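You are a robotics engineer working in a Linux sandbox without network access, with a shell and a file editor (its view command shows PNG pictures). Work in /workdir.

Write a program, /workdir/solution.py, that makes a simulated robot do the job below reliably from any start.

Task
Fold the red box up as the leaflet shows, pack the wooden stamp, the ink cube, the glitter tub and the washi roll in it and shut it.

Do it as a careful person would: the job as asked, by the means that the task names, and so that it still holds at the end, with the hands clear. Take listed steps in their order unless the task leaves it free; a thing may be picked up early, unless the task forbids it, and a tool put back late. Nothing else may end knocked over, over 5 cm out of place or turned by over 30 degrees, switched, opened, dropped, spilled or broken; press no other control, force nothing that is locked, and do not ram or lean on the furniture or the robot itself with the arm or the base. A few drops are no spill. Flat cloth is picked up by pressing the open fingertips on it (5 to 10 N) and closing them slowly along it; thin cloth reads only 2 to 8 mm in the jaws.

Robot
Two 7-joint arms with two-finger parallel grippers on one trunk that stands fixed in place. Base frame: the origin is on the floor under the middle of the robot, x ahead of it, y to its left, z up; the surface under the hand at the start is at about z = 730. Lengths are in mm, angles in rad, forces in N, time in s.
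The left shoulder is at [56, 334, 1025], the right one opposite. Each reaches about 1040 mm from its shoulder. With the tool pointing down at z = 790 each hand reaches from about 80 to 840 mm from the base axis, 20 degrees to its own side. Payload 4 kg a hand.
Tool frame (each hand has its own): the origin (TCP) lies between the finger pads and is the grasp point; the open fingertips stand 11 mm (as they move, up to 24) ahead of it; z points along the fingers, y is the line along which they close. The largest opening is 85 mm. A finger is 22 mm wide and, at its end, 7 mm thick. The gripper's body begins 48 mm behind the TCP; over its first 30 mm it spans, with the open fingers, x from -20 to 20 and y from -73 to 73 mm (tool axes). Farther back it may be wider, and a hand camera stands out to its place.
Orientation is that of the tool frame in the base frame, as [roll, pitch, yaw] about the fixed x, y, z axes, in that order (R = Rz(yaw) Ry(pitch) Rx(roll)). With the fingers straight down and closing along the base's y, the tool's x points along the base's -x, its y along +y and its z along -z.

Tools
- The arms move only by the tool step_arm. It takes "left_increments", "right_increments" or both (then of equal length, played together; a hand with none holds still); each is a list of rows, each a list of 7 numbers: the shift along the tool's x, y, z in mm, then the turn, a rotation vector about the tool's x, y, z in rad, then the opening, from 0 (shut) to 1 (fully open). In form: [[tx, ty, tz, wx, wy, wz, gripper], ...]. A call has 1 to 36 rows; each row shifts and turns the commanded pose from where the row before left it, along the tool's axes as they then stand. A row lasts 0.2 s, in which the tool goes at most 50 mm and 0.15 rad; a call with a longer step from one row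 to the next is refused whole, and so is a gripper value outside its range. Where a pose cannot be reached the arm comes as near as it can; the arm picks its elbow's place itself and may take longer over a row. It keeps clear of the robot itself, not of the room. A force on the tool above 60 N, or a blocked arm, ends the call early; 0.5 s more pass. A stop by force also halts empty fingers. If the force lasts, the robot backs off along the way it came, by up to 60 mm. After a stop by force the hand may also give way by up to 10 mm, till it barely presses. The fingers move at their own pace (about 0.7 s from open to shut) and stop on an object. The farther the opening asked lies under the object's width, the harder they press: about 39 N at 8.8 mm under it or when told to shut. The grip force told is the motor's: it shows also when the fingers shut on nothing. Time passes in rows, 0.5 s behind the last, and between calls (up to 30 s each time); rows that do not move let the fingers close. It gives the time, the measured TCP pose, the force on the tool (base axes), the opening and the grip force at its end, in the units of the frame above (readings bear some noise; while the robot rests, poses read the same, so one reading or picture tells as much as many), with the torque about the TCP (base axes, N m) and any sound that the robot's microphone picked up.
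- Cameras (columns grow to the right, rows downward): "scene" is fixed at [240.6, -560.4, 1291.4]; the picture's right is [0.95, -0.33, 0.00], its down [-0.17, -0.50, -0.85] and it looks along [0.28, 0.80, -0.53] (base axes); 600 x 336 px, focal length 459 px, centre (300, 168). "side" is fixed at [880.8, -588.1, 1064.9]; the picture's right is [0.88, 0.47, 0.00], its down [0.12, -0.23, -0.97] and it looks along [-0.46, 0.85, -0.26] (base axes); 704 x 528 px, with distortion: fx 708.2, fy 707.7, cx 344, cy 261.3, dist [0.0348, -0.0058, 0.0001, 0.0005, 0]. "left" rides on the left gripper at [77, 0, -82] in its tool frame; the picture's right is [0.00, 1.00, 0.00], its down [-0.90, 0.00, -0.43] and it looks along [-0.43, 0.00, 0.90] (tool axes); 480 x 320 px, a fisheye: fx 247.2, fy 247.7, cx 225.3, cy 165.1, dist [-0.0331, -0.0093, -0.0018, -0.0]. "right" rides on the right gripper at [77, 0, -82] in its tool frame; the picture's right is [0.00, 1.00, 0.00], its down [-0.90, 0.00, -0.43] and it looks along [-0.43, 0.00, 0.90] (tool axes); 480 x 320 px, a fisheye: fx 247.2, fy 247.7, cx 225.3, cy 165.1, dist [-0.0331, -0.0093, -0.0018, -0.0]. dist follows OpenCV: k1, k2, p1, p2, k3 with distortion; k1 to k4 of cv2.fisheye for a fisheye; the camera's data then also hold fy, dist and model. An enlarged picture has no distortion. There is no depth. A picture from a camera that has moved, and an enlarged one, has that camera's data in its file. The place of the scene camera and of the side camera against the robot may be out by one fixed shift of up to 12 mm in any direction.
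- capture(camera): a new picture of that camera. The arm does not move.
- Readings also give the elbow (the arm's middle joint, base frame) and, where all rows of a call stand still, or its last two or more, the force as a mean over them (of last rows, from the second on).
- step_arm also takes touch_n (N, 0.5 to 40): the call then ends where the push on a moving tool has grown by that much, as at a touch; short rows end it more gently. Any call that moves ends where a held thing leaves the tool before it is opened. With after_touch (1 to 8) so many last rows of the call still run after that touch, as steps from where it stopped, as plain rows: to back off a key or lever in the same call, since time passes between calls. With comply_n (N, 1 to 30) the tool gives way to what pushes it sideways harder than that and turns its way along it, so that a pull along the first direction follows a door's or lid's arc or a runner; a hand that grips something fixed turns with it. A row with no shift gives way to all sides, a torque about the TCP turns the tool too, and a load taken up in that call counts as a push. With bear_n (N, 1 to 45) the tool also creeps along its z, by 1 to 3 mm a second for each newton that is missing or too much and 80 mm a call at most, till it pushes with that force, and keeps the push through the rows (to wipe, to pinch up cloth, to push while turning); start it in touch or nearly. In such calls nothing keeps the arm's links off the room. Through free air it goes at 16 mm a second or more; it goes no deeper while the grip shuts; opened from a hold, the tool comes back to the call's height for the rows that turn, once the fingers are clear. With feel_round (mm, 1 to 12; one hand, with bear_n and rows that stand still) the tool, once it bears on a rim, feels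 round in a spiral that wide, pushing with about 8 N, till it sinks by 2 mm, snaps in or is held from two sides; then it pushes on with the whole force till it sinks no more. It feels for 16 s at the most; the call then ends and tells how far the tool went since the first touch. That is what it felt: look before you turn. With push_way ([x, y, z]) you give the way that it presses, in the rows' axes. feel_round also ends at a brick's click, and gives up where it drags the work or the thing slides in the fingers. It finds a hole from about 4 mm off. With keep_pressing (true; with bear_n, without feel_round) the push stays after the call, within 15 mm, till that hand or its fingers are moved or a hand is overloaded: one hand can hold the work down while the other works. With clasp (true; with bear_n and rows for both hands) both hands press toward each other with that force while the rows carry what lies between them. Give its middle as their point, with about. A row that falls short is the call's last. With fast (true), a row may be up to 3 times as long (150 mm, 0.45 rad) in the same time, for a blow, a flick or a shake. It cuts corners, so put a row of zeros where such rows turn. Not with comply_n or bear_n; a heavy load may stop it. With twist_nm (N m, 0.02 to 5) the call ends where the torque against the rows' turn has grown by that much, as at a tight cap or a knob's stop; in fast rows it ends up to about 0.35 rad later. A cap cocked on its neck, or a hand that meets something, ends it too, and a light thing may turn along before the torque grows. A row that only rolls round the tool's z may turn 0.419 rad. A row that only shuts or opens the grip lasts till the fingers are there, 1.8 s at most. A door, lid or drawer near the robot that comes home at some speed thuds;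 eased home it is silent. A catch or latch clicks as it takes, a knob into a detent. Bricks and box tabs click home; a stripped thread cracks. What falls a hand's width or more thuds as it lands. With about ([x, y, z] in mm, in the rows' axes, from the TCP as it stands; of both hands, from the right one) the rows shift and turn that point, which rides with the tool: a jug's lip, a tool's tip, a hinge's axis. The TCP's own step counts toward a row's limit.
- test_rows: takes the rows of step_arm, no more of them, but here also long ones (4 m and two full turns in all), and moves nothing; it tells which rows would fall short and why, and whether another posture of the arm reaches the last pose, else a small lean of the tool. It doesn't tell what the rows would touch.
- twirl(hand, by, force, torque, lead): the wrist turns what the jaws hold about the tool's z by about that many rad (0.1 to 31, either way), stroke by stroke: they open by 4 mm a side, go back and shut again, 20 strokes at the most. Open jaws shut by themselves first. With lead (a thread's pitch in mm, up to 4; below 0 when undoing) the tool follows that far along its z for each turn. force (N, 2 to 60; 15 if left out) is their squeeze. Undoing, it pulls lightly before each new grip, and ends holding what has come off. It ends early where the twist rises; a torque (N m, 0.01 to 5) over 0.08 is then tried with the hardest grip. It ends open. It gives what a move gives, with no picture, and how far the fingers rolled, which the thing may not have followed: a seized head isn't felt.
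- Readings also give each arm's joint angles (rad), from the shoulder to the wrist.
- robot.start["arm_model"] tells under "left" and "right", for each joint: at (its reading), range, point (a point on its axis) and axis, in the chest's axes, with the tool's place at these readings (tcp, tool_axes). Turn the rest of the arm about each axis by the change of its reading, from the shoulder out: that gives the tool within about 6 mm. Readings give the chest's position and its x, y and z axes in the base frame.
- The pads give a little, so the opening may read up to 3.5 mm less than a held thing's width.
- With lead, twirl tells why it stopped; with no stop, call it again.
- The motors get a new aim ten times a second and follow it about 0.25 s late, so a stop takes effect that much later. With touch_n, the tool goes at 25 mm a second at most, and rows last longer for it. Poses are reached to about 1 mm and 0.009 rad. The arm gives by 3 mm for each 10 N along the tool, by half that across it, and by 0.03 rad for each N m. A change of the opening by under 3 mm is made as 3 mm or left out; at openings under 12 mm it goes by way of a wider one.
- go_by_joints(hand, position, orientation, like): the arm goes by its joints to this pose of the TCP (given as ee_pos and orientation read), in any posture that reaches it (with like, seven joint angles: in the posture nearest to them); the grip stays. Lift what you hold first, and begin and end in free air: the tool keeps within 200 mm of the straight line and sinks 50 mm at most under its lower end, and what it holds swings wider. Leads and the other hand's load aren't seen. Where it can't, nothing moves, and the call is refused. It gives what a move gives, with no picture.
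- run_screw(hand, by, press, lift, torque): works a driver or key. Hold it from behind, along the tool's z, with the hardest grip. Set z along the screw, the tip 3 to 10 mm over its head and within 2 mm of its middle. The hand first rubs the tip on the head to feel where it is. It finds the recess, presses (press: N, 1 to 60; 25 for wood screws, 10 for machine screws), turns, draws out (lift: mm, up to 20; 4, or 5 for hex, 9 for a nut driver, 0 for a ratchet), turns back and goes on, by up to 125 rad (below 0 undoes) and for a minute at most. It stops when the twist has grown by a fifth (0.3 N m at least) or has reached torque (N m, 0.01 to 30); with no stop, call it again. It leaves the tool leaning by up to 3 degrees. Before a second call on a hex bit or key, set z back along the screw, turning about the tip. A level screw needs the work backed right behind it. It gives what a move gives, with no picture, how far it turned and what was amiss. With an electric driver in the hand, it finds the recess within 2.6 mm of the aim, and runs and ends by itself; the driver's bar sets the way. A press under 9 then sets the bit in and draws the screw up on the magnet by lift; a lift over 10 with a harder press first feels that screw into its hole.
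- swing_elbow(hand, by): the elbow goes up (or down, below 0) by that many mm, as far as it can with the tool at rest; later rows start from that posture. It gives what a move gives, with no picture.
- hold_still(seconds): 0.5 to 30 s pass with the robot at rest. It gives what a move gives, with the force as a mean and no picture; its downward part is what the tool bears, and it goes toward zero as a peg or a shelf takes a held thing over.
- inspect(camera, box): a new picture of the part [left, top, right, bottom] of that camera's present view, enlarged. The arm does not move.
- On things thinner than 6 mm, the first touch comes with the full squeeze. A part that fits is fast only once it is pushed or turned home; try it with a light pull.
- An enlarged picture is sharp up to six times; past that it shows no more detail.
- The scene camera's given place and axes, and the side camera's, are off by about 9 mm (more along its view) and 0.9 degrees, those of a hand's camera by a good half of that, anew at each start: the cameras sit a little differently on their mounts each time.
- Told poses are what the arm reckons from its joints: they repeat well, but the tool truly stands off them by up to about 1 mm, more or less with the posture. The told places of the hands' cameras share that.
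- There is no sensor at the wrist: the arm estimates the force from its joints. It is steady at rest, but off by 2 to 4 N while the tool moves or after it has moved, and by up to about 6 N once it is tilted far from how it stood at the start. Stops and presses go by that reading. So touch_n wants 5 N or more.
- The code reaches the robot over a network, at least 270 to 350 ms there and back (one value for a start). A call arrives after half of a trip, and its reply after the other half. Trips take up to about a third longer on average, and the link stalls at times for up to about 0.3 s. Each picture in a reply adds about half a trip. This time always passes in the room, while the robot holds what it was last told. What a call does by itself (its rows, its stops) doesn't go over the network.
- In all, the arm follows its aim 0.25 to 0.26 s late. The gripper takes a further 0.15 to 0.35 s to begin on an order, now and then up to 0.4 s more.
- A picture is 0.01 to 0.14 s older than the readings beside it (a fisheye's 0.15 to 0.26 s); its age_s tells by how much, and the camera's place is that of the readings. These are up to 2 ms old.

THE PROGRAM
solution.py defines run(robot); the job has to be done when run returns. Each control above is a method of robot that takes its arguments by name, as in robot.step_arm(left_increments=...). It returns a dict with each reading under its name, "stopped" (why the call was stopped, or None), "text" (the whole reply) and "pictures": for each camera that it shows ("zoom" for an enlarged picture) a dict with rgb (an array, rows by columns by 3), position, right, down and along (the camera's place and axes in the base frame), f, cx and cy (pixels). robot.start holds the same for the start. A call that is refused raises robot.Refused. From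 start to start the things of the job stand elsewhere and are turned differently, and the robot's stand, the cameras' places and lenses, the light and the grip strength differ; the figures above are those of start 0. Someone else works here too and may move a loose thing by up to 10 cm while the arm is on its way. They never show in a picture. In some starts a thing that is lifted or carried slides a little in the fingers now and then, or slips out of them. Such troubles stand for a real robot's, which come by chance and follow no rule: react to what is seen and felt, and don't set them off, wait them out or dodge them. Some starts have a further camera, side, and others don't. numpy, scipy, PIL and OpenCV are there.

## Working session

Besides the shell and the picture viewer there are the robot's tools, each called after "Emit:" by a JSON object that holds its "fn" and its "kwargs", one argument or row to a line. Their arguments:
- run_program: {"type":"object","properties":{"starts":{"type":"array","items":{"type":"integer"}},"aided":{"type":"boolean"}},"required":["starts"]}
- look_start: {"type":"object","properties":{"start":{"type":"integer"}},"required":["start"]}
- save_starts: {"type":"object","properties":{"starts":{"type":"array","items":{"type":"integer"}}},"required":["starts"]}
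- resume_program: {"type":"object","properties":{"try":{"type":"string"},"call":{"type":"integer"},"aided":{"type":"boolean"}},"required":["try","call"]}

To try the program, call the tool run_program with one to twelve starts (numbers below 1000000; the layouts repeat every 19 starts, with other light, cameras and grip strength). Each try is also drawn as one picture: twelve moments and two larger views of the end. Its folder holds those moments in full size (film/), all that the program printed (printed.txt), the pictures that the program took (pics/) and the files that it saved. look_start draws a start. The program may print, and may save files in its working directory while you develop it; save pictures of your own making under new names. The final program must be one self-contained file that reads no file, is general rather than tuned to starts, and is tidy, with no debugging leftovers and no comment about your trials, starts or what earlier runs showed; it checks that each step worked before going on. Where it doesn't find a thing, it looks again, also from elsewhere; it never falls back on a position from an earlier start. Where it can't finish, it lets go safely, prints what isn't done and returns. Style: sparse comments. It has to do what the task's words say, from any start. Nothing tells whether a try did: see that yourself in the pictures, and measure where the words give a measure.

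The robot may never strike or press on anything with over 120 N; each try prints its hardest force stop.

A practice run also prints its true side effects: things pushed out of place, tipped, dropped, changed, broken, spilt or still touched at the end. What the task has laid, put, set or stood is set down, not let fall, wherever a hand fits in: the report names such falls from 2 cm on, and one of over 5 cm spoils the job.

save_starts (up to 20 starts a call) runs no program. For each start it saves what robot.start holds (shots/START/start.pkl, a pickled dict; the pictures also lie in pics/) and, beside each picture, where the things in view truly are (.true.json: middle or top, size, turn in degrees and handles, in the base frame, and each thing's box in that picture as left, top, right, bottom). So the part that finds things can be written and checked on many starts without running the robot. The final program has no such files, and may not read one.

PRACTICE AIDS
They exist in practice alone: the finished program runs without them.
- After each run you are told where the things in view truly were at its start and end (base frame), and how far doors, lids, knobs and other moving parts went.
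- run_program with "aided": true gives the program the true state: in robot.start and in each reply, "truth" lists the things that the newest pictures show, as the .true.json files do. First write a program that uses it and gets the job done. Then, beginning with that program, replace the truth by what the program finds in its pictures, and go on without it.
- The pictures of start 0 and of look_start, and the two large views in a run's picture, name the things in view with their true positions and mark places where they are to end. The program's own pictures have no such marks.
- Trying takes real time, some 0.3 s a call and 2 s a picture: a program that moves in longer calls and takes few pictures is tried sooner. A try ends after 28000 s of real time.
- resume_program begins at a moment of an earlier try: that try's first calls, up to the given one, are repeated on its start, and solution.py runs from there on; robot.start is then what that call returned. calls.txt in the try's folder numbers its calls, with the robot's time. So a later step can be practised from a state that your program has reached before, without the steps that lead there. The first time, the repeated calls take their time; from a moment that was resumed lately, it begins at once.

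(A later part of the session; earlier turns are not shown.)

Emit:
{"fn": "run_program", "kwargs": {
  "starts": [100,112,113,114,115,116,117,118,119,120,121,122],
  "aided": false
}}

```text
start 100: the program ran to its end; ended at 994 s after 400 calls; force stops 0; side effects: none; picture: runs/067_start100/film.png
truly, at the start (base frame, mm): red box middle [518.0, 168.0, 731.0], turned 144.0 degrees; wooden stamp middle [641.0, -62.0, 740.0], turned -87.0 degrees; red box inside top [517.0, 167.0, 733.0], turned 144.0 degrees; ink cube middle [730.0, 20.0, 739.0], turned 74.0 degrees; glitter tub middle [731.0, 115.0, 741.0], turned -92.0 degrees; washi roll middle [772.0, 246.0, 740.0], turned 168.0 degrees; red box left lid wing middle [485.0, -41.0, 731.0], turned to 0.0 degrees (shut 90.0, open 0.0); red box left back ear middle [548.0, 29.0, 731.0], turned to 0.0 degrees (shut 90.0, open 0.0); red box lid middle [409.0, 17.0, 731.0], turned to -0.0 degrees (shut 90.0, open 0.0); red box lid flap middle [359.0, -53.0, 731.0], turned to 0.0 degrees (shut 90.0, open 0.0); red box back wall middle [462.0, 90.0, 731.0], turned to -0.0 degrees (shut 90.0, open 0.0); red box left side middle [603.0, 106.0, 731.0], turned to -0.0 degrees (shut 90.0, open 0.0); red box right front ear middle [489.0, 309.0, 731.0], turned to -0.0 degrees (shut 90.0, open 0.0); red box inner wall middle [605.0, 290.0, 731.0], turned to 0.0 degrees (shut 90.0, open 0.0); red box wall top middle [589.0, 268.0, 731.0], turned to -0.0 degrees (shut 90.0, open 0.0); red box right lid wing middle [330.0, 70.0, 731.0], turned to 0.0 degrees (shut 90.0, open 0.0)
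truly, at the end (base frame, mm): red box middle [533.0, -45.0, 731.0], turned -180.0 degrees; wooden stamp middle [501.0, -77.0, 743.0], turned -179.0 degrees; red box inside top [533.0, -46.0, 733.0], turned -180.0 degrees; ink cube middle [565.0, -75.0, 742.0], turned 1.0 degrees; glitter tub middle [499.0, -16.0, 744.0], turned 2.0 degrees; washi roll middle [560.0, -10.0, 743.0], turned -97.0 degrees; red box wall top middle [533.0, 24.0, 780.0], turned to 90.4 degrees (shut 90.0, open 0.0); red box left back ear middle [589.0, -113.0, 756.0], turned to 89.4 degrees (shut 90.0, open 0.0); red box back wall middle [534.0, -117.0, 756.0], turned to 87.4 degrees (shut 90.0, open 0.0); red box front wall middle [533.0, 27.0, 756.0], turned to 89.4 degrees (shut 90.0, open 0.0); red box lid flap middle [533.0, 16.0, 759.0], turned to 86.7 degrees (shut 90.0, open 0.0); red box inner wall middle [533.0, 20.0, 756.0], turned to 88.7 degrees (shut 90.0, open 0.0); red box right front ear middle [481.0, 24.0, 756.0], turned to 89.6 degrees (shut 90.0, open 0.0); red box left front ear middle [586.0, 24.0, 756.0], turned to 89.6 degrees (shut 90.0, open 0.0); red box lid middle [534.0, -52.0, 779.0], turned to 92.9 degrees (shut 90.0, open 0.0); red box right back ear middle [479.0, -113.0, 756.0], turned to 89.4 degrees (shut 90.0, open 0.0)
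truly, parts that move: red box left lid wing turns from 90 (shut) to 0 (open) degrees: 0 at the start, 0 to 154 on the way, 91.5 at the end; red box left back ear turns from 90 (shut) to 0 (open) degrees: 0 at the start, -24.2 to 149.9 on the way, 89.4 at the end; red box lid turns from 90 (shut) to 0 (open) degrees: -0 at the start, -0 to 92.9 on the way, 92.9 at the end; red box lid flap turns from 90 (shut) to 0 (open) degrees: 0 at the start, 0 to 126.6 on the way, 86.7 at the end; red box back wall turns from 90 (shut) to 0 (open) degrees: -0 at the start, -0.2 to 91 on the way, 87.4 at the end; red box left side turns from 90 (shut) to 0 (open) degrees: -0 at the start, -0 to 144.8 on the way, 89.3 at the end; red box right front ear turns from 90 (shut) to 0 (open) degrees: -0 at the start, -27 to 148.5 on the way, 89.6 at the end; red box inner wall turns from 90 (shut) to 0 (open) degrees: 0 at the start, 0 to 128.9 on the way, 88.7 at the end
The box is folded, packed and shut.

start 112: the program ran to its end; ended at 1164 s after 502 calls; force stops 0; side effects: none; picture: runs/067_start112/film.png
truly, at the start (base frame, mm): red box middle [371.0, -24.0, 732.0], turned 14.0 degrees; wooden stamp middle [661.0, 47.0, 740.0], turned 89.0 degrees; red box inside top [370.0, -23.0, 733.0], turned 14.0 degrees; ink cube middle [584.0, 74.0, 739.0], turned 30.0 degrees; glitter tub middle [585.0, 345.0, 741.0], turned -171.0 degrees; washi roll middle [534.0, 187.0, 740.0], turned 71.0 degrees; red box right front ear middle [497.0, -94.0, 732.0], turned to -0.0 degrees (shut 90.0, open 0.0); red box inner wall middle [407.0, -170.0, 732.0], turned to 0.0 degrees (shut 90.0, open 0.0); red box wall top middle [400.0, -144.0, 732.0], turned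 to 0.0 degrees (shut 90.0, open 0.0); red box front wall middle [394.0, -117.0, 732.0], turned to -0.0 degrees (shut 90.0, open 0.0); red box right side middle [473.0, 1.0, 732.0], turned to -0.0 degrees (shut 90.0, open 0.0); red box left front ear middle [292.0, -144.0, 732.0], turned to -0.0 degrees (shut 90.0, open 0.0); red box right back ear middle [450.0, 93.0, 732.0], turned to -0.0 degrees (shut 90.0, open 0.0); red box left side middle [268.0, -50.0, 732.0], turned to -0.0 degrees (shut 90.0, open 0.0); box leaflet middle [819.0, -18.0, 863.0], turned -86.0 degrees; red box right lid wing middle [418.0, 182.0, 731.0], turned to 0.0 degrees (shut 90.0, open 0.0)
truly, at the end (base frame, mm): red box middle [473.0, -46.0, 731.0], turned 180.0 degrees; wooden stamp middle [439.0, -75.0, 743.0], turned 180.0 degrees; red box inside top [473.0, -48.0, 733.0], turned 180.0 degrees; ink cube middle [505.0, -77.0, 742.0], turned 90.0 degrees; glitter tub middle [506.0, -19.0, 744.0], turned -127.0 degrees; washi roll middle [440.0, -18.0, 743.0], turned 135.0 degrees; red box wall top middle [473.0, 23.0, 779.0], turned to 92.6 degrees (shut 90.0, open 0.0); red box left back ear middle [527.0, -115.0, 756.0], turned to 89.4 degrees (shut 90.0, open 0.0); red box back wall middle [473.0, -119.0, 756.0], turned to 87.4 degrees (shut 90.0, open 0.0); red box front wall middle [473.0, 26.0, 756.0], turned to 89.4 degrees (shut 90.0, open 0.0); red box inner wall middle [473.0, 19.0, 756.0], turned to 86.6 degrees (shut 90.0, open 0.0); red box lid flap middle [473.0, 14.0, 758.0], turned to 86.2 degrees (shut 90.0, open 0.0); red box right front ear middle [421.0, 23.0, 756.0], turned to 89.6 degrees (shut 90.0, open 0.0); red box left front ear middle [525.0, 22.0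, 756.0], turned to 89.6 degrees (shut 90.0, open 0.0); red box lid middle [473.0, -53.0, 778.0], turned to 93.5 degrees (shut 90.0, open 0.0); red box right back ear middle [418.0, -114.0, 756.0], turned to 89.4 degrees (shut 90.0, open 0.0)
truly, parts that move: red box right front ear turns from 90 (shut) to 0 (open) degrees: -0 at the start, -27.9 to 149 on the way, 89.6 at the end; red box inner wall turns from 90 (shut) to 0 (open) degrees: 0 at the start, 0 to 130.4 on the way, 86.6 at the end; red box wall top turns from 90 (shut) to 0 (open) degrees: 0 at the start, -0.1 to 94.4 on the way, 92.6 at the end; red box front wall turns from 90 (shut) to 0 (open) degrees: -0 at the start, -0 to 90.6 on the way, 89.4 at the end; red box right side turns from 90 (shut) to 0 (open) degrees: -0 at the start, -0 to 146.6 on the way, 89.6 at the end; red box left front ear turns from 90 (shut) to 0 (open) degrees: -0 at the start, -27.9 to 148.4 on the way, 89.6 at the end; red box right back ear turns from 90 (shut) to 0 (open) degrees: -0 at the start, -27.9 to 151.6 on the way, 89.4 at the end; red box left side turns from 90 (shut) to 0 (open) degrees: -0 at the start, -0 to 146.3 on the way, 89.6 at the end
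The box is folded, packed and shut.

start 113: the program ran to its end; ended at 1058 s after 452 calls; force stops 0; side effects: none; picture: runs/067_start113/film.png
truly, at the start (base frame, mm): red box middle [470.0, 216.0, 731.0], turned 143.0 degrees; wooden stamp middle [482.0, -173.0, 740.0], turned 103.0 degrees; red box inside top [469.0, 215.0, 733.0], turned 143.0 degrees; ink cube middle [599.0, -105.0, 739.0], turned 111.0 degrees; glitter tub middle [634.0, 25.0, 741.0], turned -4.0 degrees; washi roll middle [551.0, -9.0, 740.0], turned 59.0 degrees; red box front wall middle [527.0, 293.0, 731.0], turned to -0.0 degrees (shut 90.0, open 0.0); red box wall top middle [543.0, 315.0, 731.0], turned to -0.0 degrees (shut 90.0, open 0.0); red box left lid wing middle [433.0, 7.0, 731.0], turned to 0.0 degrees (shut 90.0, open 0.0); red box right side middle [385.0, 279.0, 731.0], turned to -0.0 degrees (shut 90.0, open 0.0); red box right front ear middle [443.0, 357.0, 731.0], turned to -0.0 degrees (shut 90.0, open 0.0); red box inner wall middle [559.0, 337.0, 731.0], turned to 0.0 degrees (shut 90.0, open 0.0); red box left side middle [555.0, 153.0, 731.0], turned to -0.0 degrees (shut 90.0, open 0.0); red box back wall middle [413.0, 139.0, 731.0], turned to -0.0 degrees (shut 90.0, open 0.0); red box left front ear middle [613.0, 231.0, 731.0], turned to -0.0 degrees (shut 90.0, open 0.0); red box lid flap middle [308.0, -2.0, 731.0], turned to 0.0 degrees (shut 90.0, open 0.0)
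truly, at the end (base frame, mm): red box middle [493.0, -46.0, 731.0], turned -180.0 degrees; wooden stamp middle [527.0, -18.0, 743.0], turned 1.0 degrees; red box inside top [493.0, -47.0, 733.0], turned -180.0 degrees; ink cube middle [461.0, -18.0, 742.0], turned 91.0 degrees; glitter tub middle [528.0, -73.0, 744.0], turned -81.0 degrees; washi roll middle [461.0, -77.0, 743.0], turned -18.0 degrees; red box wall top middle [493.0, 23.0, 779.0], turned to 90.7 degrees (shut 90.0, open 0.0); red box left back ear middle [548.0, -114.0, 756.0], turned to 89.4 degrees (shut 90.0, open 0.0); red box back wall middle [493.0, -118.0, 756.0], turned to 87.5 degrees (shut 90.0, open 0.0); red box front wall middle [493.0, 26.0, 756.0], turned to 89.4 degrees (shut 90.0, open 0.0); red box inner wall middle [493.0, 19.0, 756.0], turned to 88.4 degrees (shut 90.0, open 0.0); red box lid flap middle [493.0, 15.0, 757.0], turned to 85.9 degrees (shut 90.0, open 0.0); red box right front ear middle [440.0, 23.0, 756.0], turned to 89.6 degrees (shut 90.0, open 0.0); red box left front ear middle [545.0, 23.0, 756.0], turned to 89.6 degrees (shut 90.0, open 0.0); red box lid middle [493.0, -53.0, 778.0], turned to 93.7 degrees (shut 90.0, open 0.0); red box right back ear middle [439.0, -114.0, 756.0], turned to 89.4 degrees (shut 90.0, open 0.0)
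truly, parts that move: red box front wall turns from 90 (shut) to 0 (open) degrees: -0 at the start, -0 to 90.6 on the way, 89.4 at the end; red box wall top turns from 90 (shut) to 0 (open) degrees: -0 at the start, -0 to 92.2 on the way, 90.7 at the end; red box left lid wing turns from 90 (shut) to 0 (open) degrees: 0 at the start, 0 to 154.8 on the way, 92 at the end; red box right side turns from 90 (shut) to 0 (open) degrees: -0 at the start, -0 to 145.5 on the way, 89.4 at the end; red box right front ear turns from 90 (shut) to 0 (open) degrees: -0 at the start, -26.2 to 150 on the way, 89.6 at the end; red box inner wall turns from 90 (shut) to 0 (open) degrees: 0 at the start, 0 to 128.4 on the way, 88.4 at the end; red box left side turns from 90 (shut) to 0 (open) degrees: -0 at the start, -0 to 145.9 on the way, 89.4 at the end; red box back wall turns from 90 (shut) to 0 (open) degrees: -0 at the start, -0.8 to 90.9 on the way, 87.5 at the end
The box is folded, packed and shut.

start 114: the program ran to its end; ended at 1032 s after 424 calls; force stops 0; side effects: none; picture: runs/067_start114/film.png
truly, at the start (base frame, mm): red box middle [486.0, 173.0, 731.0], turned 177.0 degrees; wooden stamp middle [658.0, -48.0, 740.0], turned -124.0 degrees; red box inside top [486.0, 171.0, 733.0], turned 177.0 degrees; ink cube middle [593.0, -132.0, 739.0], turned -83.0 degrees; glitter tub middle [643.0, 343.0, 741.0], turned -142.0 degrees; washi roll middle [588.0, 46.0, 743.0], turned -158.0 degrees; red box lid flap middle [473.0, -99.0, 731.0], turned to 0.0 degrees (shut 90.0, open 0.0); red box left lid wing middle [572.0, -21.0, 731.0], turned to -0.0 degrees (shut 90.0, open 0.0); red box lid middle [477.0, -13.0, 731.0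], turned to 0.0 degrees (shut 90.0, open 0.0); red box inner wall middle [493.0, 323.0, 731.0], turned to -0.0 degrees (shut 90.0, open 0.0); red box wall top middle [492.0, 296.0, 731.0], turned to -0.0 degrees (shut 90.0, open 0.0); red box front wall middle [491.0, 268.0, 731.0], turned to -0.0 degrees (shut 90.0, open 0.0); red box left front ear middle [596.0, 265.0, 731.0], turned to -0.0 degrees (shut 90.0, open 0.0); red box left back ear middle [587.0, 73.0, 731.0], turned to -0.0 degrees (shut 90.0, open 0.0); red box back wall middle [482.0, 77.0, 731.0], turned to -0.0 degrees (shut 90.0, open 0.0); red box right lid wing middle [382.0, -12.0, 731.0], turned to 0.0 degrees (shut 90.0, open 0.0)
truly, at the end (base frame, mm): red box middle [508.0, -55.0, 731.0], turned -179.0 degrees; wooden stamp middle [543.0, -87.0, 743.0], turned -179.0 degrees; red box inside top [508.0, -57.0, 733.0], turned -179.0 degrees; ink cube middle [476.0, -29.0, 742.0], turned -178.0 degrees; glitter tub middle [539.0, -30.0, 744.0], turned -97.0 degrees; washi roll middle [476.0, -86.0, 743.0], turned 123.0 degrees; red box wall top middle [507.0, 13.0, 779.0], turned to 92.0 degrees (shut 90.0, open 0.0); red box left back ear middle [564.0, -122.0, 756.0], turned to 89.4 degrees (shut 90.0, open 0.0); red box back wall middle [510.0, -128.0, 756.0], turned to 87.4 degrees (shut 90.0, open 0.0); red box front wall middle [507.0, 17.0, 756.0], turned to 89.4 degrees (shut 90.0, open 0.0); red box inner wall middle [507.0, 9.0, 756.0], turned to 87.1 degrees (shut 90.0, open 0.0); red box lid flap middle [507.0, 5.0, 757.0], turned to 85.8 degrees (shut 90.0, open 0.0); red box left front ear middle [559.0, 14.0, 756.0], turned to 89.6 degrees (shut 90.0, open 0.0); red box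 right front ear middle [454.0, 12.0, 756.0], turned to 89.6 degrees (shut 90.0, open 0.0); red box lid middle [508.0, -62.0, 778.0], turned to 93.8 degrees (shut 90.0, open 0.0); red box right back ear middle [455.0, -125.0, 756.0], turned to 89.4 degrees (shut 90.0, open 0.0)
truly, parts that move: red box lid flap turns from 90 (shut) to 0 (open) degrees: 0 at the start, 0 to 126.5 on the way, 85.8 at the end; red box left lid wing turns from 90 (shut) to 0 (open) degrees: -0 at the start, -0 to 152.6 on the way, 90.6 at the end; red box lid turns from 90 (shut) to 0 (open) degrees: 0 at the start, 0 to 93.8 on the way, 93.8 at the end; red box inner wall turns from 90 (shut) to 0 (open) degrees: -0 at the start, -0 to 127.5 on the way, 87.1 at the end; red box wall top turns from 90 (shut) to 0 (open) degrees: -0 at the start, -0.1 to 93.7 on the way, 92 at the end; red box front wall turns from 90 (shut) to 0 (open) degrees: -0 at the start, -0 to 90.6 on the way, 89.4 at the end; red box left front ear turns from 90 (shut) to 0 (open) degrees: -0 at the start, -27 to 145.8 on the way, 89.6 at the end; red box left back ear turns from 90 (shut) to 0 (open) degrees: -0 at the start, -27 to 149.9 on the way, 89.4 at the end
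The box is folded, packed and shut.

start 115: the program ran to its end; ended at 1015 s after 403 calls; force stops 0; side effects: none; picture: runs/067_start115/film.png
truly, at the start (base frame, mm): red box middle [526.0, 109.0, 731.0], turned 159.0 degrees; wooden stamp middle [758.0, -82.0, 740.0], turned 54.0 degrees; red box inside top [525.0, 108.0, 733.0], turned 159.0 degrees; ink cube middle [700.0, -169.0, 739.0], turned -150.0 degrees; glitter tub middle [648.0, 305.0, 741.0], turned 84.0 degrees; washi roll middle [765.0, 139.0, 740.0], turned -48.0 degrees; red box lid flap middle [426.0, -144.0, 731.0], turned to 0.0 degrees (shut 90.0, open 0.0); red box left lid wing middle [545.0, -102.0, 731.0], turned to 0.0 degrees (shut 90.0, open 0.0); red box right front ear middle [463.0, 239.0, 731.0], turned to -0.0 degrees (shut 90.0, open 0.0); red box lid middle [458.0, -64.0, 731.0], turned to -0.0 degrees (shut 90.0, open 0.0); red box wall top middle [571.0, 224.0, 731.0], turned to -0.0 degrees (shut 90.0, open 0.0); red box inner wall middle [581.0, 249.0, 731.0], turned to 0.0 degrees (shut 90.0, open 0.0); red box front wall middle [561.0, 198.0, 731.0], turned to -0.0 degrees (shut 90.0, open 0.0); red box right side middle [428.0, 148.0, 731.0], turned to -0.0 degrees (shut 90.0, open 0.0); red box left back ear middle [589.0, -18.0, 731.0], turned to 0.0 degrees (shut 90.0, open 0.0); red box right lid wing middle [368.0, -32.0, 731.0], turned to 0.0 degrees (shut 90.0, open 0.0)
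truly, at the end (base frame, mm): red box middle [518.0, -46.0, 731.0], turned 180.0 degrees; wooden stamp middle [559.0, -71.0, 743.0], turned 0.0 degrees; red box inside top [518.0, -48.0, 733.0], turned 180.0 degrees; ink cube middle [486.0, -75.0, 742.0], turned 180.0 degrees; glitter tub middle [551.0, -20.0, 744.0], turned 132.0 degrees; washi roll middle [484.0, -18.0, 743.0], turned 43.0 degrees; red box wall top middle [518.0, 22.0, 780.0], turned to 88.3 degrees (shut 90.0, open 0.0); red box left back ear middle [573.0, -115.0, 756.0], turned to 89.4 degrees (shut 90.0, open 0.0); red box back wall middle [518.0, -119.0, 756.0], turned to 87.4 degrees (shut 90.0, open 0.0); red box front wall middle [518.0, 26.0, 756.0], turned to 89.4 degrees (shut 90.0, open 0.0); red box lid flap middle [518.0, 14.0, 760.0], turned to 86.9 degrees (shut 90.0, open 0.0); red box inner wall middle [518.0, 19.0, 756.0], turned to 90.9 degrees (shut 90.0, open 0.0); red box right front ear middle [466.0, 23.0, 756.0], turned to 89.6 degrees (shut 90.0, open 0.0); red box left front ear middle [571.0, 22.0, 756.0], turned to 89.6 degrees (shut 90.0, open 0.0); red box lid middle [518.0, -53.0, 779.0], turned to 92.8 degrees (shut 90.0, open 0.0); red box right back ear middle [463.0, -114.0, 756.0], turned to 89.4 degrees (shut 90.0, open 0.0)
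truly, parts that move: red box lid flap turns from 90 (shut) to 0 (open) degrees: 0 at the start, 0 to 125.7 on the way, 86.9 at the end; red box left lid wing turns from 90 (shut) to 0 (open) degrees: 0 at the start, 0 to 154.8 on the way, 91.8 at the end; red box right front ear turns from 90 (shut) to 0 (open) degrees: -0 at the start, -27.9 to 148.1 on the way, 89.6 at the end; red box lid turns from 90 (shut) to 0 (open) degrees: -0 at the start, -0 to 92.8 on the way, 92.8 at the end; red box wall top turns from 90 (shut) to 0 (open) degrees: -0 at the start, -0.1 to 89.2 on the way, 88.3 at the end; red box inner wall turns from 90 (shut) to 0 (open) degrees: 0 at the start, 0 to 129.1 on the way, 90.9 at the end; red box front wall turns from 90 (shut) to 0 (open) degrees: -0 at the start, -0 to 90.6 on the way, 89.4 at the end; red box right side turns from 90 (shut) to 0 (open) degrees: -0 at the start, -0 to 146.4 on the way, 89.2 at the end
The box is folded, packed and shut.

start 116: the program ran to its end; ended at 898 s after 380 calls; force stops 0; side effects: none; picture: runs/067_start116/film.png
truly, at the start (base frame, mm): red box middle [473.0, 32.0, 732.0], turned 177.0 degrees; wooden stamp middle [677.0, -115.0, 740.0], turned 57.0 degrees; red box inside top [473.0, 30.0, 733.0], turned 177.0 degrees; ink cube middle [658.0, 8.0, 739.0], turned -166.0 degrees; glitter tub middle [653.0, 254.0, 741.0], turned 74.0 degrees; washi roll middle [725.0, 47.0, 740.0], turned 58.0 degrees; red box inner wall middle [480.0, 182.0, 732.0], turned to 0.0 degrees (shut 90.0, open 0.0); red box wall top middle [479.0, 155.0, 732.0], turned to 0.0 degrees (shut 90.0, open 0.0); red box lid middle [463.0, -154.0, 731.0], turned to 0.1 degrees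 (shut 90.0, open 0.0); red box front wall middle [477.0, 127.0, 732.0], turned to -0.0 degrees (shut 90.0, open 0.0); red box right lid wing middle [368.0, -153.0, 731.0], turned to 0.0 degrees (shut 90.0, open 0.0); red box back wall middle [468.0, -64.0, 732.0], turned to -0.1 degrees (shut 90.0, open 0.0); red box right front ear middle [372.0, 134.0, 732.0], turned to -0.0 degrees (shut 90.0, open 0.0); red box lid flap middle [459.0, -240.0, 731.0], turned to -0.0 degrees (shut 90.0, open 0.0); red box right back ear middle [363.0, -58.0, 732.0], turned to -0.0 degrees (shut 90.0, open 0.0); red box left front ear middle [583.0, 124.0, 732.0], turned to -0.0 degrees (shut 90.0, open 0.0)
truly, at the end (base frame, mm): red box middle [487.0, -52.0, 731.0], turned -180.0 degrees; wooden stamp middle [455.0, -85.0, 743.0], turned 1.0 degrees; red box inside top [487.0, -53.0, 733.0], turned -180.0 degrees; ink cube middle [520.0, -81.0, 742.0], turned -89.0 degrees; glitter tub middle [519.0, -27.0, 744.0], turned 127.0 degrees; washi roll middle [454.0, -27.0, 743.0], turned 154.0 degrees; red box wall top middle [486.0, 17.0, 780.0], turned to 89.3 degrees (shut 90.0, open 0.0); red box left back ear middle [542.0, -120.0, 756.0], turned to 89.4 degrees (shut 90.0, open 0.0); red box back wall middle [487.0, -124.0, 756.0], turned to 87.3 degrees (shut 90.0, open 0.0); red box front wall middle [486.0, 20.0, 756.0], turned to 89.4 degrees (shut 90.0, open 0.0); red box lid flap middle [486.0, 9.0, 760.0], turned to 87.1 degrees (shut 90.0, open 0.0); red box inner wall middle [486.0, 13.0, 756.0], turned to 89.8 degrees (shut 90.0, open 0.0); red box left front ear middle [539.0, 17.0, 756.0], turned to 89.6 degrees (shut 90.0, open 0.0); red box lid middle [487.0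, -59.0, 780.0], turned to 92.5 degrees (shut 90.0, open 0.0); red box right front ear middle [434.0, 16.0, 756.0], turned to 89.6 degrees (shut 90.0, open 0.0); red box right back ear middle [433.0, -121.0, 756.0], turned to 89.4 degrees (shut 90.0, open 0.0)
truly, parts that move: red box inner wall turns from 90 (shut) to 0 (open) degrees: 0 at the start, 0 to 131.4 on the way, 89.8 at the end; red box wall top turns from 90 (shut) to 0 (open) degrees: 0 at the start, 0 to 91 on the way, 89.3 at the end; red box lid turns from 90 (shut) to 0 (open) degrees: 0.1 at the start, -0 to 93 on the way, 92.5 at the end; red box front wall turns from 90 (shut) to 0 (open) degrees: -0 at the start, -0 to 90.9 on the way, 89.4 at the end; red box right lid wing turns from 90 (shut) to 0 (open) degrees: 0 at the start, 0 to 152.2 on the way, 90.5 at the end; red box back wall turns from 90 (shut) to 0 (open) degrees: -0.1 at the start, -0.4 to 90.5 on the way, 87.3 at the end; red box right front ear turns from 90 (shut) to 0 (open) degrees: -0 at the start, -27.9 to 148.7 on the way, 89.6 at the end; red box lid flap turns from 90 (shut) to 0 (open) degrees: -0 at the start, -0 to 125.1 on the way, 87.1 at the end
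The box is folded, packed and shut.

start 117: the program ran to its end; ended at 948 s after 379 calls; force stops 0; side effects: none; picture: runs/067_start117/film.png
truly, at the start (base frame, mm): red box middle [402.0, 80.0, 732.0], turned -170.0 degrees; wooden stamp middle [661.0, 13.0, 740.0], turned -54.0 degrees; red box inside top [403.0, 78.0, 733.0], turned -170.0 degrees; ink cube middle [583.0, 225.0, 739.0], turned 127.0 degrees; glitter tub middle [700.0, 273.0, 741.0], turned -66.0 degrees; washi roll middle [671.0, 126.0, 740.0], turned 137.0 degrees; red box lid middle [434.0, -103.0, 731.0], turned to 0.1 degrees (shut 90.0, open 0.0); red box lid flap middle [449.0, -188.0, 731.0], turned to -0.0 degrees (shut 90.0, open 0.0); red box left lid wing middle [529.0, -90.0, 731.0], turned to 0.0 degrees (shut 90.0, open 0.0); red box left front ear middle [490.0, 194.0, 732.0], turned to -0.0 degrees (shut 90.0, open 0.0); red box right lid wing middle [341.0, -123.0, 731.0], turned to 0.0 degrees (shut 90.0, open 0.0); red box back wall middle [419.0, -14.0, 732.0], turned to -0.1 degrees (shut 90.0, open 0.0); red box left back ear middle [523.0, 4.0, 732.0], turned to -0.0 degrees (shut 90.0, open 0.0); red box inner wall middle [377.0, 228.0, 732.0], turned to 0.0 degrees (shut 90.0, open 0.0); red box right back ear middle [315.0, -32.0, 732.0], turned to -0.0 degrees (shut 90.0, open 0.0); red box wall top middle [381.0, 201.0, 732.0], turned to 0.0 degrees (shut 90.0, open 0.0)
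truly, at the end (base frame, mm): red box middle [472.0, -48.0, 731.0], turned 179.0 degrees; wooden stamp middle [439.0, -80.0, 743.0], turned -1.0 degrees; red box inside top [472.0, -49.0, 733.0], turned 179.0 degrees; ink cube middle [440.0, -23.0, 742.0], turned 180.0 degrees; glitter tub middle [505.0, -22.0, 744.0], turned 14.0 degrees; washi roll middle [505.0, -79.0, 743.0], turned -145.0 degrees; red box wall top middle [473.0, 21.0, 779.0], turned to 92.1 degrees (shut 90.0, open 0.0); red box left back ear middle [526.0, -117.0, 756.0], turned to 89.4 degrees (shut 90.0, open 0.0); red box back wall middle [471.0, -120.0, 756.0], turned to 87.5 degrees (shut 90.0, open 0.0); red box front wall middle [473.0, 24.0, 756.0], turned to 89.4 degrees (shut 90.0, open 0.0); red box inner wall middle [473.0, 17.0, 756.0], turned to 87.1 degrees (shut 90.0, open 0.0); red box lid flap middle [473.0, 13.0, 757.0], turned to 85.7 degrees (shut 90.0, open 0.0); red box left front ear middle [525.0, 20.0, 756.0], turned to 89.6 degrees (shut 90.0, open 0.0); red box right front ear middle [420.0, 21.0, 756.0], turned to 89.6 degrees (shut 90.0, open 0.0); red box lid middle [472.0, -55.0, 778.0], turned to 93.9 degrees (shut 90.0, open 0.0); red box right back ear middle [417.0, -116.0, 756.0], turned to 89.4 degrees (shut 90.0, open 0.0)
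truly, parts that move: red box lid turns from 90 (shut) to 0 (open) degrees: 0.1 at the start, 0 to 93.9 on the way, 93.9 at the end; red box lid flap turns from 90 (shut) to 0 (open) degrees: -0 at the start, -0 to 126.4 on the way, 85.7 at the end; red box left lid wing turns from 90 (shut) to 0 (open) degrees: 0 at the start, 0 to 154.5 on the way, 91.8 at the end; red box left front ear turns from 90 (shut) to 0 (open) degrees: -0 at the start, -25.9 to 148 on the way, 89.6 at the end; red box right lid wing turns from 90 (shut) to 0 (open) degrees: 0 at the start, 0 to 151.2 on the way, 90.1 at the end; red box back wall turns from 90 (shut) to 0 (open) degrees: -0.1 at the start, -0.9 to 90.5 on the way, 87.5 at the end; red box left back ear turns from 90 (shut) to 0 (open) degrees: -0 at the start, -25.9 to 150.4 on the way, 89.4 at the end; red box inner wall turns from 90 (shut) to 0 (open) degrees: 0 at the start, 0 to 127.8 on the way, 87.1 at the end
The box is folded, packed and shut.

start 118: the program ran to its end; ended at 975 s after 397 calls; force stops 0; side effects: none; picture: runs/067_start118/film.png
truly, at the start (base frame, mm): red box middle [531.0, -52.0, 732.0], turned -147.0 degrees; wooden stamp middle [723.0, 15.0, 740.0], turned 53.0 degrees; red box inside top [532.0, -53.0, 733.0], turned -147.0 degrees; ink cube middle [563.0, 200.0, 739.0], turned 95.0 degrees; glitter tub middle [549.0, 436.0, 741.0], turned 68.0 degrees; washi roll middle [669.0, 266.0, 740.0], turned -32.0 degrees; red box right back ear middle [494.0, -189.0, 732.0], turned to -0.0 degrees (shut 90.0, open 0.0); red box back wall middle [583.0, -133.0, 732.0], turned to -0.1 degrees (shut 90.0, open 0.0); red box right side middle [442.0, -109.0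, 732.0], turned to -0.0 degrees (shut 90.0, open 0.0); red box right lid wing middle [553.0, -263.0, 731.0], turned to 0.0 degrees (shut 90.0, open 0.0); red box lid middle [632.0, -209.0, 731.0], turned to 0.1 degrees (shut 90.0, open 0.0); red box left back ear middle [671.0, -75.0, 732.0], turned to -0.0 degrees (shut 90.0, open 0.0); red box right front ear middle [390.0, -27.0, 732.0], turned to -0.0 degrees (shut 90.0, open 0.0); red box front wall middle [480.0, 29.0, 732.0], turned to -0.0 degrees (shut 90.0, open 0.0); red box left side middle [620.0, 5.0, 732.0], turned to -0.0 degrees (shut 90.0, open 0.0); red box left lid wing middle [713.0, -160.0, 731.0], turned to 0.0 degrees (shut 90.0, open 0.0)
truly, at the end (base frame, mm): red box middle [531.0, -48.0, 731.0], turned 179.0 degrees; wooden stamp middle [497.0, -80.0, 743.0], turned 0.0 degrees; red box inside top [531.0, -49.0, 733.0], turned 179.0 degrees; ink cube middle [563.0, -79.0, 742.0], turned 180.0 degrees; glitter tub middle [565.0, -21.0, 744.0], turned 99.0 degrees; washi roll middle [499.0, -18.0, 743.0], turned 35.0 degrees; red box wall top middle [532.0, 21.0, 779.0], turned to 90.6 degrees (shut 90.0, open 0.0); red box left back ear middle [585.0, -117.0, 756.0], turned to 89.4 degrees (shut 90.0, open 0.0); red box back wall middle [530.0, -120.0, 756.0], turned to 87.4 degrees (shut 90.0, open 0.0); red box front wall middle [532.0, 24.0, 756.0], turned to 89.4 degrees (shut 90.0, open 0.0); red box lid flap middle [532.0, 12.0, 760.0], turned to 86.8 degrees (shut 90.0, open 0.0); red box inner wall middle [532.0, 17.0, 756.0], turned to 88.5 degrees (shut 90.0, open 0.0); red box left front ear middle [585.0, 20.0, 756.0], turned to 89.6 degrees (shut 90.0, open 0.0); red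 box right front ear middle [480.0, 21.0, 756.0], turned to 89.6 degrees (shut 90.0, open 0.0); red box lid middle [531.0, -55.0, 779.0], turned to 92.8 degrees (shut 90.0, open 0.0); red box right back ear middle [476.0, -116.0, 756.0], turned to 89.4 degrees (shut 90.0, open 0.0)
truly, parts that move: red box right back ear turns from 90 (shut) to 0 (open) degrees: -0 at the start, -27.2 to 151.9 on the way, 89.4 at the end; red box back wall turns from 90 (shut) to 0 (open) degrees: -0.1 at the start, -0.2 to 90.5 on the way, 87.4 at the end; red box right side turns from 90 (shut) to 0 (open) degrees: -0 at the start, -0 to 145.9 on the way, 89.5 at the end; red box right lid wing turns from 90 (shut) to 0 (open) degrees: 0 at the start, 0 to 151.5 on the way, 90.2 at the end; red box lid turns from 90 (shut) to 0 (open) degrees: 0.1 at the start, -0 to 92.9 on the way, 92.8 at the end; red box left back ear turns from 90 (shut) to 0 (open) degrees: -0 at the start, -25.4 to 151.7 on the way, 89.4 at the end; red box right front ear turns from 90 (shut) to 0 (open) degrees: -0 at the start, -27.2 to 148.7 on the way, 89.6 at the end; red box front wall turns from 90 (shut) to 0 (open) degrees: -0 at the start, -0 to 90.6 on the way, 89.4 at the end
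The box is folded, packed and shut.

start 119: the program ran to its end; ended at 1008 s after 414 calls; force stops 0; side effects: none; picture: runs/067_start119/film.png
truly, at the start (base frame, mm): red box middle [518.0, 168.0, 731.0], turned 144.0 degrees; wooden stamp middle [641.0, -62.0, 740.0], turned -87.0 degrees; red box inside top [517.0, 167.0, 733.0], turned 144.0 degrees; ink cube middle [730.0, 20.0, 739.0], turned 74.0 degrees; glitter tub middle [731.0, 115.0, 741.0], turned -92.0 degrees; washi roll middle [772.0, 246.0, 740.0], turned 168.0 degrees; red box right front ear middle [489.0, 309.0, 731.0], turned to -0.0 degrees (shut 90.0, open 0.0); red box inner wall middle [605.0, 290.0, 731.0], turned to 0.0 degrees (shut 90.0, open 0.0); red box wall top middle [589.0, 268.0, 731.0], turned to -0.0 degrees (shut 90.0, open 0.0); red box front wall middle [573.0, 246.0, 731.0], turned to -0.0 degrees (shut 90.0, open 0.0); red box right side middle [432.0, 230.0, 731.0], turned to -0.0 degrees (shut 90.0, open 0.0); red box left lid wing middle [485.0, -41.0, 731.0], turned to 0.0 degrees (shut 90.0, open 0.0); red box left front ear middle [660.0, 186.0, 731.0], turned to -0.0 degrees (shut 90.0, open 0.0); red box lid flap middle [359.0, -53.0, 731.0], turned to 0.0 degrees (shut 90.0, open 0.0); red box lid middle [409.0, 17.0, 731.0], turned to -0.0 degrees (shut 90.0, open 0.0); red box left back ear middle [548.0, 29.0, 731.0], turned to 0.0 degrees (shut 90.0, open 0.0)
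truly, at the end (base frame, mm): red box middle [526.0, -49.0, 731.0], turned -180.0 degrees; wooden stamp middle [494.0, -84.0, 743.0], turned -180.0 degrees; red box inside top [526.0, -50.0, 733.0], turned -180.0 degrees; ink cube middle [567.0, -70.0, 742.0], turned 89.0 degrees; glitter tub middle [494.0, -27.0, 744.0], turned 1.0 degrees; washi roll middle [559.0, -25.0, 743.0], turned -109.0 degrees; red box wall top middle [526.0, 20.0, 779.0], turned to 91.1 degrees (shut 90.0, open 0.0); red box left back ear middle [581.0, -117.0, 756.0], turned to 89.4 degrees (shut 90.0, open 0.0); red box back wall middle [526.0, -121.0, 756.0], turned to 87.4 degrees (shut 90.0, open 0.0); red box front wall middle [526.0, 23.0, 756.0], turned to 89.4 degrees (shut 90.0, open 0.0); red box inner wall middle [526.0, 16.0, 756.0], turned to 88.1 degrees (shut 90.0, open 0.0); red box lid flap middle [526.0, 12.0, 758.0], turned to 86.1 degrees (shut 90.0, open 0.0); red box left front ear middle [578.0, 20.0, 756.0], turned to 89.6 degrees (shut 90.0, open 0.0); red box right front ear middle [473.0, 20.0, 756.0], turned to 89.6 degrees (shut 90.0, open 0.0); red box lid middle [526.0, -56.0, 778.0], turned to 93.6 degrees (shut 90.0, open 0.0); red box right back ear middle [471.0, -117.0, 756.0], turned to 89.4 degrees (shut 90.0, open 0.0)
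truly, parts that move: red box right front ear turns from 90 (shut) to 0 (open) degrees: -0 at the start, -25.1 to 147.9 on the way, 89.6 at the end; red box inner wall turns from 90 (shut) to 0 (open) degrees: 0 at the start, 0 to 127.8 on the way, 88.1 at the end; red box wall top turns from 90 (shut) to 0 (open) degrees: -0 at the start, -0 to 92.9 on the way, 91.1 at the end; red box front wall turns from 90 (shut) to 0 (open) degrees: -0 at the start, -0 to 90.6 on the way, 89.4 at the end; red box right side turns from 90 (shut) to 0 (open) degrees: -0 at the start, -0 to 145.1 on the way, 89.6 at the end; red box left lid wing turns from 90 (shut) to 0 (open) degrees: 0 at the start, 0 to 152 on the way, 90.3 at the end; red box left front ear turns from 90 (shut) to 0 (open) degrees: -0 at the start, -26.7 to 147.8 on the way, 89.6 at the end; red box lid flap turns from 90 (shut) to 0 (open) degrees: 0 at the start, 0 to 125.8 on the way, 86.1 at the end
The box is folded, packed and shut.

start 120: the program ran to its end; ended at 1036 s after 436 calls; force stops 0; side effects: none; picture: runs/067_start120/film.png
truly, at the start (base frame, mm): red box middle [402.0, 251.0, 731.0], turned 143.0 degrees; wooden stamp middle [579.0, 233.0, 742.0], turned 6.0 degrees; red box inside top [400.0, 250.0, 733.0], turned 143.0 degrees; ink cube middle [547.0, 14.0, 739.0], turned -134.0 degrees; glitter tub middle [669.0, 224.0, 741.0], turned -85.0 degrees; washi roll middle [578.0, 97.0, 740.0], turned 107.0 degrees; red box inner wall middle [492.0, 371.0, 731.0], turned to 0.0 degrees (shut 90.0, open 0.0); red box wall top middle [476.0, 350.0, 731.0], turned to 0.0 degrees (shut 90.0, open 0.0); red box front wall middle [459.0, 328.0, 731.0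], turned to 0.0 degrees (shut 90.0, open 0.0); red box right front ear middle [376.0, 392.0, 731.0], turned to -0.0 degrees (shut 90.0, open 0.0); red box left front ear middle [544.0, 266.0, 731.0], turned to -0.0 degrees (shut 90.0, open 0.0); red box right side middle [317.0, 315.0, 731.0], turned to -0.0 degrees (shut 90.0, open 0.0); red box left side middle [486.0, 188.0, 731.0], turned to -0.0 degrees (shut 90.0, open 0.0); red box back wall middle [344.0, 175.0, 731.0], turned to -0.0 degrees (shut 90.0, open 0.0); red box right back ear middle [260.0, 239.0, 731.0], turned to 0.0 degrees (shut 90.0, open 0.0); red box left back ear middle [429.0, 112.0, 731.0], turned to 0.0 degrees (shut 90.0, open 0.0)
truly, at the end (base frame, mm): red box middle [482.0, -46.0, 731.0], turned -180.0 degrees; wooden stamp middle [515.0, -20.0, 743.0], turned 90.0 degrees; red box inside top [482.0, -48.0, 733.0], turned -180.0 degrees; ink cube middle [450.0, -79.0, 742.0], turned -90.0 degrees; glitter tub middle [450.0, -21.0, 744.0], turned -15.0 degrees; washi roll middle [516.0, -78.0, 743.0], turned 173.0 degrees; red box wall top middle [482.0, 22.0, 779.0], turned to 91.0 degrees (shut 90.0, open 0.0); red box left back ear middle [537.0, -115.0, 756.0], turned to 89.4 degrees (shut 90.0, open 0.0); red box back wall middle [482.0, -119.0, 756.0], turned to 87.4 degrees (shut 90.0, open 0.0); red box front wall middle [482.0, 26.0, 756.0], turned to 89.4 degrees (shut 90.0, open 0.0); red box inner wall middle [482.0, 19.0, 756.0], turned to 88.1 degrees (shut 90.0, open 0.0); red box lid flap middle [482.0, 14.0, 757.0], turned to 85.9 degrees (shut 90.0, open 0.0); red box left front ear middle [535.0, 22.0, 756.0], turned to 89.6 degrees (shut 90.0, open 0.0);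 red box right front ear middle [430.0, 22.0, 756.0], turned to 89.6 degrees (shut 90.0, open 0.0); red box lid middle [482.0, -53.0, 778.0], turned to 93.8 degrees (shut 90.0, open 0.0); red box right back ear middle [428.0, -115.0, 756.0], turned to 89.4 degrees (shut 90.0, open 0.0)
truly, parts that move: red box inner wall turns from 90 (shut) to 0 (open) degrees: 0 at the start, 0 to 127.7 on the way, 88.1 at the end; red box wall top turns from 90 (shut) to 0 (open) degrees: 0 at the start, 0 to 92.7 on the way, 91 at the end; red box front wall turns from 90 (shut) to 0 (open) degrees: 0 at the start, 0 to 90.6 on the way, 89.4 at the end; red box right front ear turns from 90 (shut) to 0 (open) degrees: -0 at the start, -29 to 149.4 on the way, 89.6 at the end; red box left front ear turns from 90 (shut) to 0 (open) degrees: -0 at the start, -27.6 to 149.1 on the way, 89.6 at the end; red box right side turns from 90 (shut) to 0 (open) degrees: -0 at the start, -0 to 147 on the way, 89.5 at the end; red box left side turns from 90 (shut) to 0 (open) degrees: -0 at the start, -0 to 146 on the way, 89.5 at the end; red box back wall turns from 90 (shut) to 0 (open) degrees: -0 at the start, -0.5 to 90.8 on the way, 87.4 at the end
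The box is folded, packed and shut.

start 121: the program ran to its end; ended at 931 s after 378 calls; force stops 0; side effects: none; picture: runs/067_start121/film.png
truly, at the start (base frame, mm): red box middle [435.0, 33.0, 731.0], turned -156.0 degrees; wooden stamp middle [639.0, 170.0, 740.0], turned 112.0 degrees; red box inside top [436.0, 32.0, 733.0], turned -156.0 degrees; ink cube middle [674.0, -20.0, 739.0], turned -72.0 degrees; glitter tub middle [583.0, 362.0, 741.0], turned -161.0 degrees; washi roll middle [593.0, 261.0, 740.0], turned -83.0 degrees; red box lid middle [511.0, -137.0, 731.0], turned to -0.0 degrees (shut 90.0, open 0.0); red box left lid wing middle [599.0, -101.0, 731.0], turned to 0.0 degrees (shut 90.0, open 0.0); red box back wall middle [474.0, -54.0, 731.0], turned to -0.0 degrees (shut 90.0, open 0.0); red box left back ear middle [570.0, -11.0, 731.0], turned to 0.0 degrees (shut 90.0, open 0.0); red box lid flap middle [545.0, -215.0, 731.0], turned to 0.0 degrees (shut 90.0, open 0.0); red box right lid wing middle [425.0, -178.0, 731.0], turned to 0.0 degrees (shut 90.0, open 0.0); red box left side middle [531.0, 76.0, 731.0], turned to -0.0 degrees (shut 90.0, open 0.0); red box right back ear middle [377.0, -96.0, 731.0], turned to 0.0 degrees (shut 90.0, open 0.0); red box left front ear middle [492.0, 165.0, 731.0], turned to -0.0 degrees (shut 90.0, open 0.0); red box right side middle [338.0, -9.0, 731.0], turned to -0.0 degrees (shut 90.0, open 0.0)
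truly, at the end (base frame, mm): red box middle [472.0, -43.0, 731.0], turned 179.0 degrees; wooden stamp middle [505.0, -76.0, 743.0], turned 179.0 degrees; red box inside top [472.0, -44.0, 733.0], turned 179.0 degrees; ink cube middle [439.0, -74.0, 742.0], turned 0.0 degrees; glitter tub middle [504.0, -18.0, 744.0], turned -120.0 degrees; washi roll middle [439.0, -17.0, 743.0], turned -31.0 degrees; red box wall top middle [473.0, 26.0, 780.0], turned to 90.6 degrees (shut 90.0, open 0.0); red box left back ear middle [526.0, -112.0, 756.0], turned to 89.4 degrees (shut 90.0, open 0.0); red box back wall middle [471.0, -115.0, 756.0], turned to 87.4 degrees (shut 90.0, open 0.0); red box front wall middle [473.0, 29.0, 756.0], turned to 89.4 degrees (shut 90.0, open 0.0); red box inner wall middle [473.0, 22.0, 756.0], turned to 88.6 degrees (shut 90.0, open 0.0); red box lid flap middle [473.0, 18.0, 758.0], turned to 86.2 degrees (shut 90.0, open 0.0); red box left front ear middle [525.0, 25.0, 756.0], turned to 89.6 degrees (shut 90.0, open 0.0); red box right front ear middle [420.0, 26.0, 756.0], turned to 89.6 degrees (shut 90.0, open 0.0); red box lid middle [472.0, -50.0, 778.0], turned to 93.5 degrees (shut 90.0, open 0.0); red box right back ear middle [417.0, -110.0, 756.0], turned to 89.4 degrees (shut 90.0, open 0.0)
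truly, parts that move: red box lid turns from 90 (shut) to 0 (open) degrees: -0 at the start, -0 to 93.5 on the way, 93.5 at the end; red box left lid wing turns from 90 (shut) to 0 (open) degrees: 0 at the start, 0 to 156.6 on the way, 93 at the end; red box back wall turns from 90 (shut) to 0 (open) degrees: -0 at the start, -0.2 to 90.7 on the way, 87.4 at the end; red box left back ear turns from 90 (shut) to 0 (open) degrees: 0 at the start, -27.5 to 149.9 on the way, 89.4 at the end; red box lid flap turns from 90 (shut) to 0 (open) degrees: 0 at the start, 0 to 128.1 on the way, 86.2 at the end; red box right lid wing turns from 90 (shut) to 0 (open) degrees: 0 at the start, 0 to 151.3 on the way, 90.1 at the end; red box left side turns from 90 (shut) to 0 (open) degrees: -0 at the start, -0 to 146 on the way, 89.5 at the end; red box right back ear turns from 90 (shut) to 0 (open) degrees: 0 at the start, -27.9 to 154.6 on the way, 89.4 at the end
The box is folded, packed and shut.

start 122: the program ran to its end; ended at 982 s after 414 calls; force stops 0; side effects: none; picture: runs/067_start122/film.png
truly, at the start (base frame, mm): red box middle [452.0, 48.0, 731.0], turned -146.0 degrees; wooden stamp middle [612.0, 59.0, 743.0], turned 60.0 degrees; red box inside top [453.0, 46.0, 733.0], turned -146.0 degrees; ink cube middle [654.0, 192.0, 739.0], turned 163.0 degrees; glitter tub middle [700.0, 12.0, 741.0], turned -144.0 degrees; washi roll middle [578.0, 351.0, 740.0], turned -107.0 degrees; red box right back ear middle [418.0, -90.0, 731.0], turned to 0.0 degrees (shut 90.0, open 0.0); red box right lid wing middle [479.0, -162.0, 731.0], turned to 0.0 degrees (shut 90.0, open 0.0); red box back wall middle [506.0, -32.0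, 731.0], turned to 0.0 degrees (shut 90.0, open 0.0); red box left front ear middle [485.0, 187.0, 731.0], turned to 0.0 degrees (shut 90.0, open 0.0); red box lid middle [556.0, -107.0, 731.0], turned to -0.0 degrees (shut 90.0, open 0.0); red box right side middle [365.0, -11.0, 731.0], turned to 0.0 degrees (shut 90.0, open 0.0); red box lid flap middle [604.0, -178.0, 731.0], turned to -0.0 degrees (shut 90.0, open 0.0); red box inner wall middle [368.0, 172.0, 732.0], turned to -0.0 degrees (shut 90.0, open 0.0); red box left back ear middle [593.0, 28.0, 731.0], turned to -0.0 degrees (shut 90.0, open 0.0); red box left lid wing middle [637.0, -56.0, 731.0], turned to 0.0 degrees (shut 90.0, open 0.0)
truly, at the end (base frame, mm): red box middle [492.0, -47.0, 731.0], turned 178.0 degrees; wooden stamp middle [525.0, -81.0, 743.0], turned 88.0 degrees; red box inside top [492.0, -49.0, 733.0], turned 178.0 degrees; ink cube middle [461.0, -19.0, 742.0], turned 179.0 degrees; glitter tub middle [459.0, -80.0, 744.0], turned -59.0 degrees; washi roll middle [526.0, -20.0, 743.0], turned -66.0 degrees; red box wall top middle [494.0, 22.0, 780.0], turned to 89.1 degrees (shut 90.0, open 0.0); red box left back ear middle [545.0, -117.0, 756.0], turned to 89.4 degrees (shut 90.0, open 0.0); red box back wall middle [490.0, -120.0, 756.0], turned to 87.4 degrees (shut 90.0, open 0.0); red box front wall middle [495.0, 25.0, 756.0], turned to 89.4 degrees (shut 90.0, open 0.0); red box lid flap middle [494.0, 13.0, 760.0], turned to 86.8 degrees (shut 90.0, open 0.0); red box inner wall middle [494.0, 18.0, 756.0], turned to 90.1 degrees (shut 90.0, open 0.0); red box left front ear middle [547.0, 20.0, 756.0], turned to 89.6 degrees (shut 90.0, open 0.0); red box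 right front ear middle [442.0, 23.0, 756.0], turned to 89.6 degrees (shut 90.0, open 0.0); red box lid middle [492.0, -54.0, 779.0], turned to 92.8 degrees (shut 90.0, open 0.0); red box right back ear middle [435.0, -114.0, 756.0], turned to 89.4 degrees (shut 90.0, open 0.0)
truly, parts that move: red box right back ear turns from 90 (shut) to 0 (open) degrees: 0 at the start, -27.9 to 153.1 on the way, 89.4 at the end; red box right lid wing turns from 90 (shut) to 0 (open) degrees: 0 at the start, 0 to 151.1 on the way, 89.9 at the end; red box back wall turns from 90 (shut) to 0 (open) degrees: 0 at the start, -0.7 to 91 on the way, 87.4 at the end; red box left front ear turns from 90 (shut) to 0 (open) degrees: 0 at the start, -26.5 to 148.5 on the way, 89.6 at the end; red box lid turns from 90 (shut) to 0 (open) degrees: -0 at the start, -0 to 92.9 on the way, 92.8 at the end; red box right side turns from 90 (shut) to 0 (open) degrees: 0 at the start, 0 to 146.5 on the way, 89.2 at the end; red box lid flap turns from 90 (shut) to 0 (open) degrees: -0 at the start, -0 to 127.2 on the way, 86.8 at the end; red box inner wall turns from 90 (shut) to 0 (open) degrees: -0 at the start, -0 to 127.1 on the way, 90.1 at the end
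The box is folded, packed and shut.
```

```bash
cd /workdir && cat src/a_rig.py src/b_eyes.py src/c_job.py | grep -v '#DEV' | cmp - solution.py && echo "final build in place" && cp solution.py old/final_067.py && rm -rf old/src_067 && cp -r src old/src_067; wc -l solution.py; awk 'length>120' solution.py | wc -l; grep -n "open(\|pickle\|truth\|DEV" solution.py; ls runs | tail -14; ls runs/067_start122 runs/067_start122/film
```

```text
final build in place
1420 solution.py
0
065_start100
066_start100
067_start100
067_start112
067_start113
067_start114
067_start115
067_start116
067_start117
067_start118
067_start119
067_start120
067_start121
067_start122
runs/067_start122:
calls.txt
film
film.png
pics
printed.txt
solution.py

runs/067_start122/film:
00_0s.png
01_55s.png
02_91s.png
03_123s.png
04_155s.png
05_214s.png
06_308s.png
07_395s.png
08_496s.png
09_612s.png
10_849s.png
11_982s.png
```

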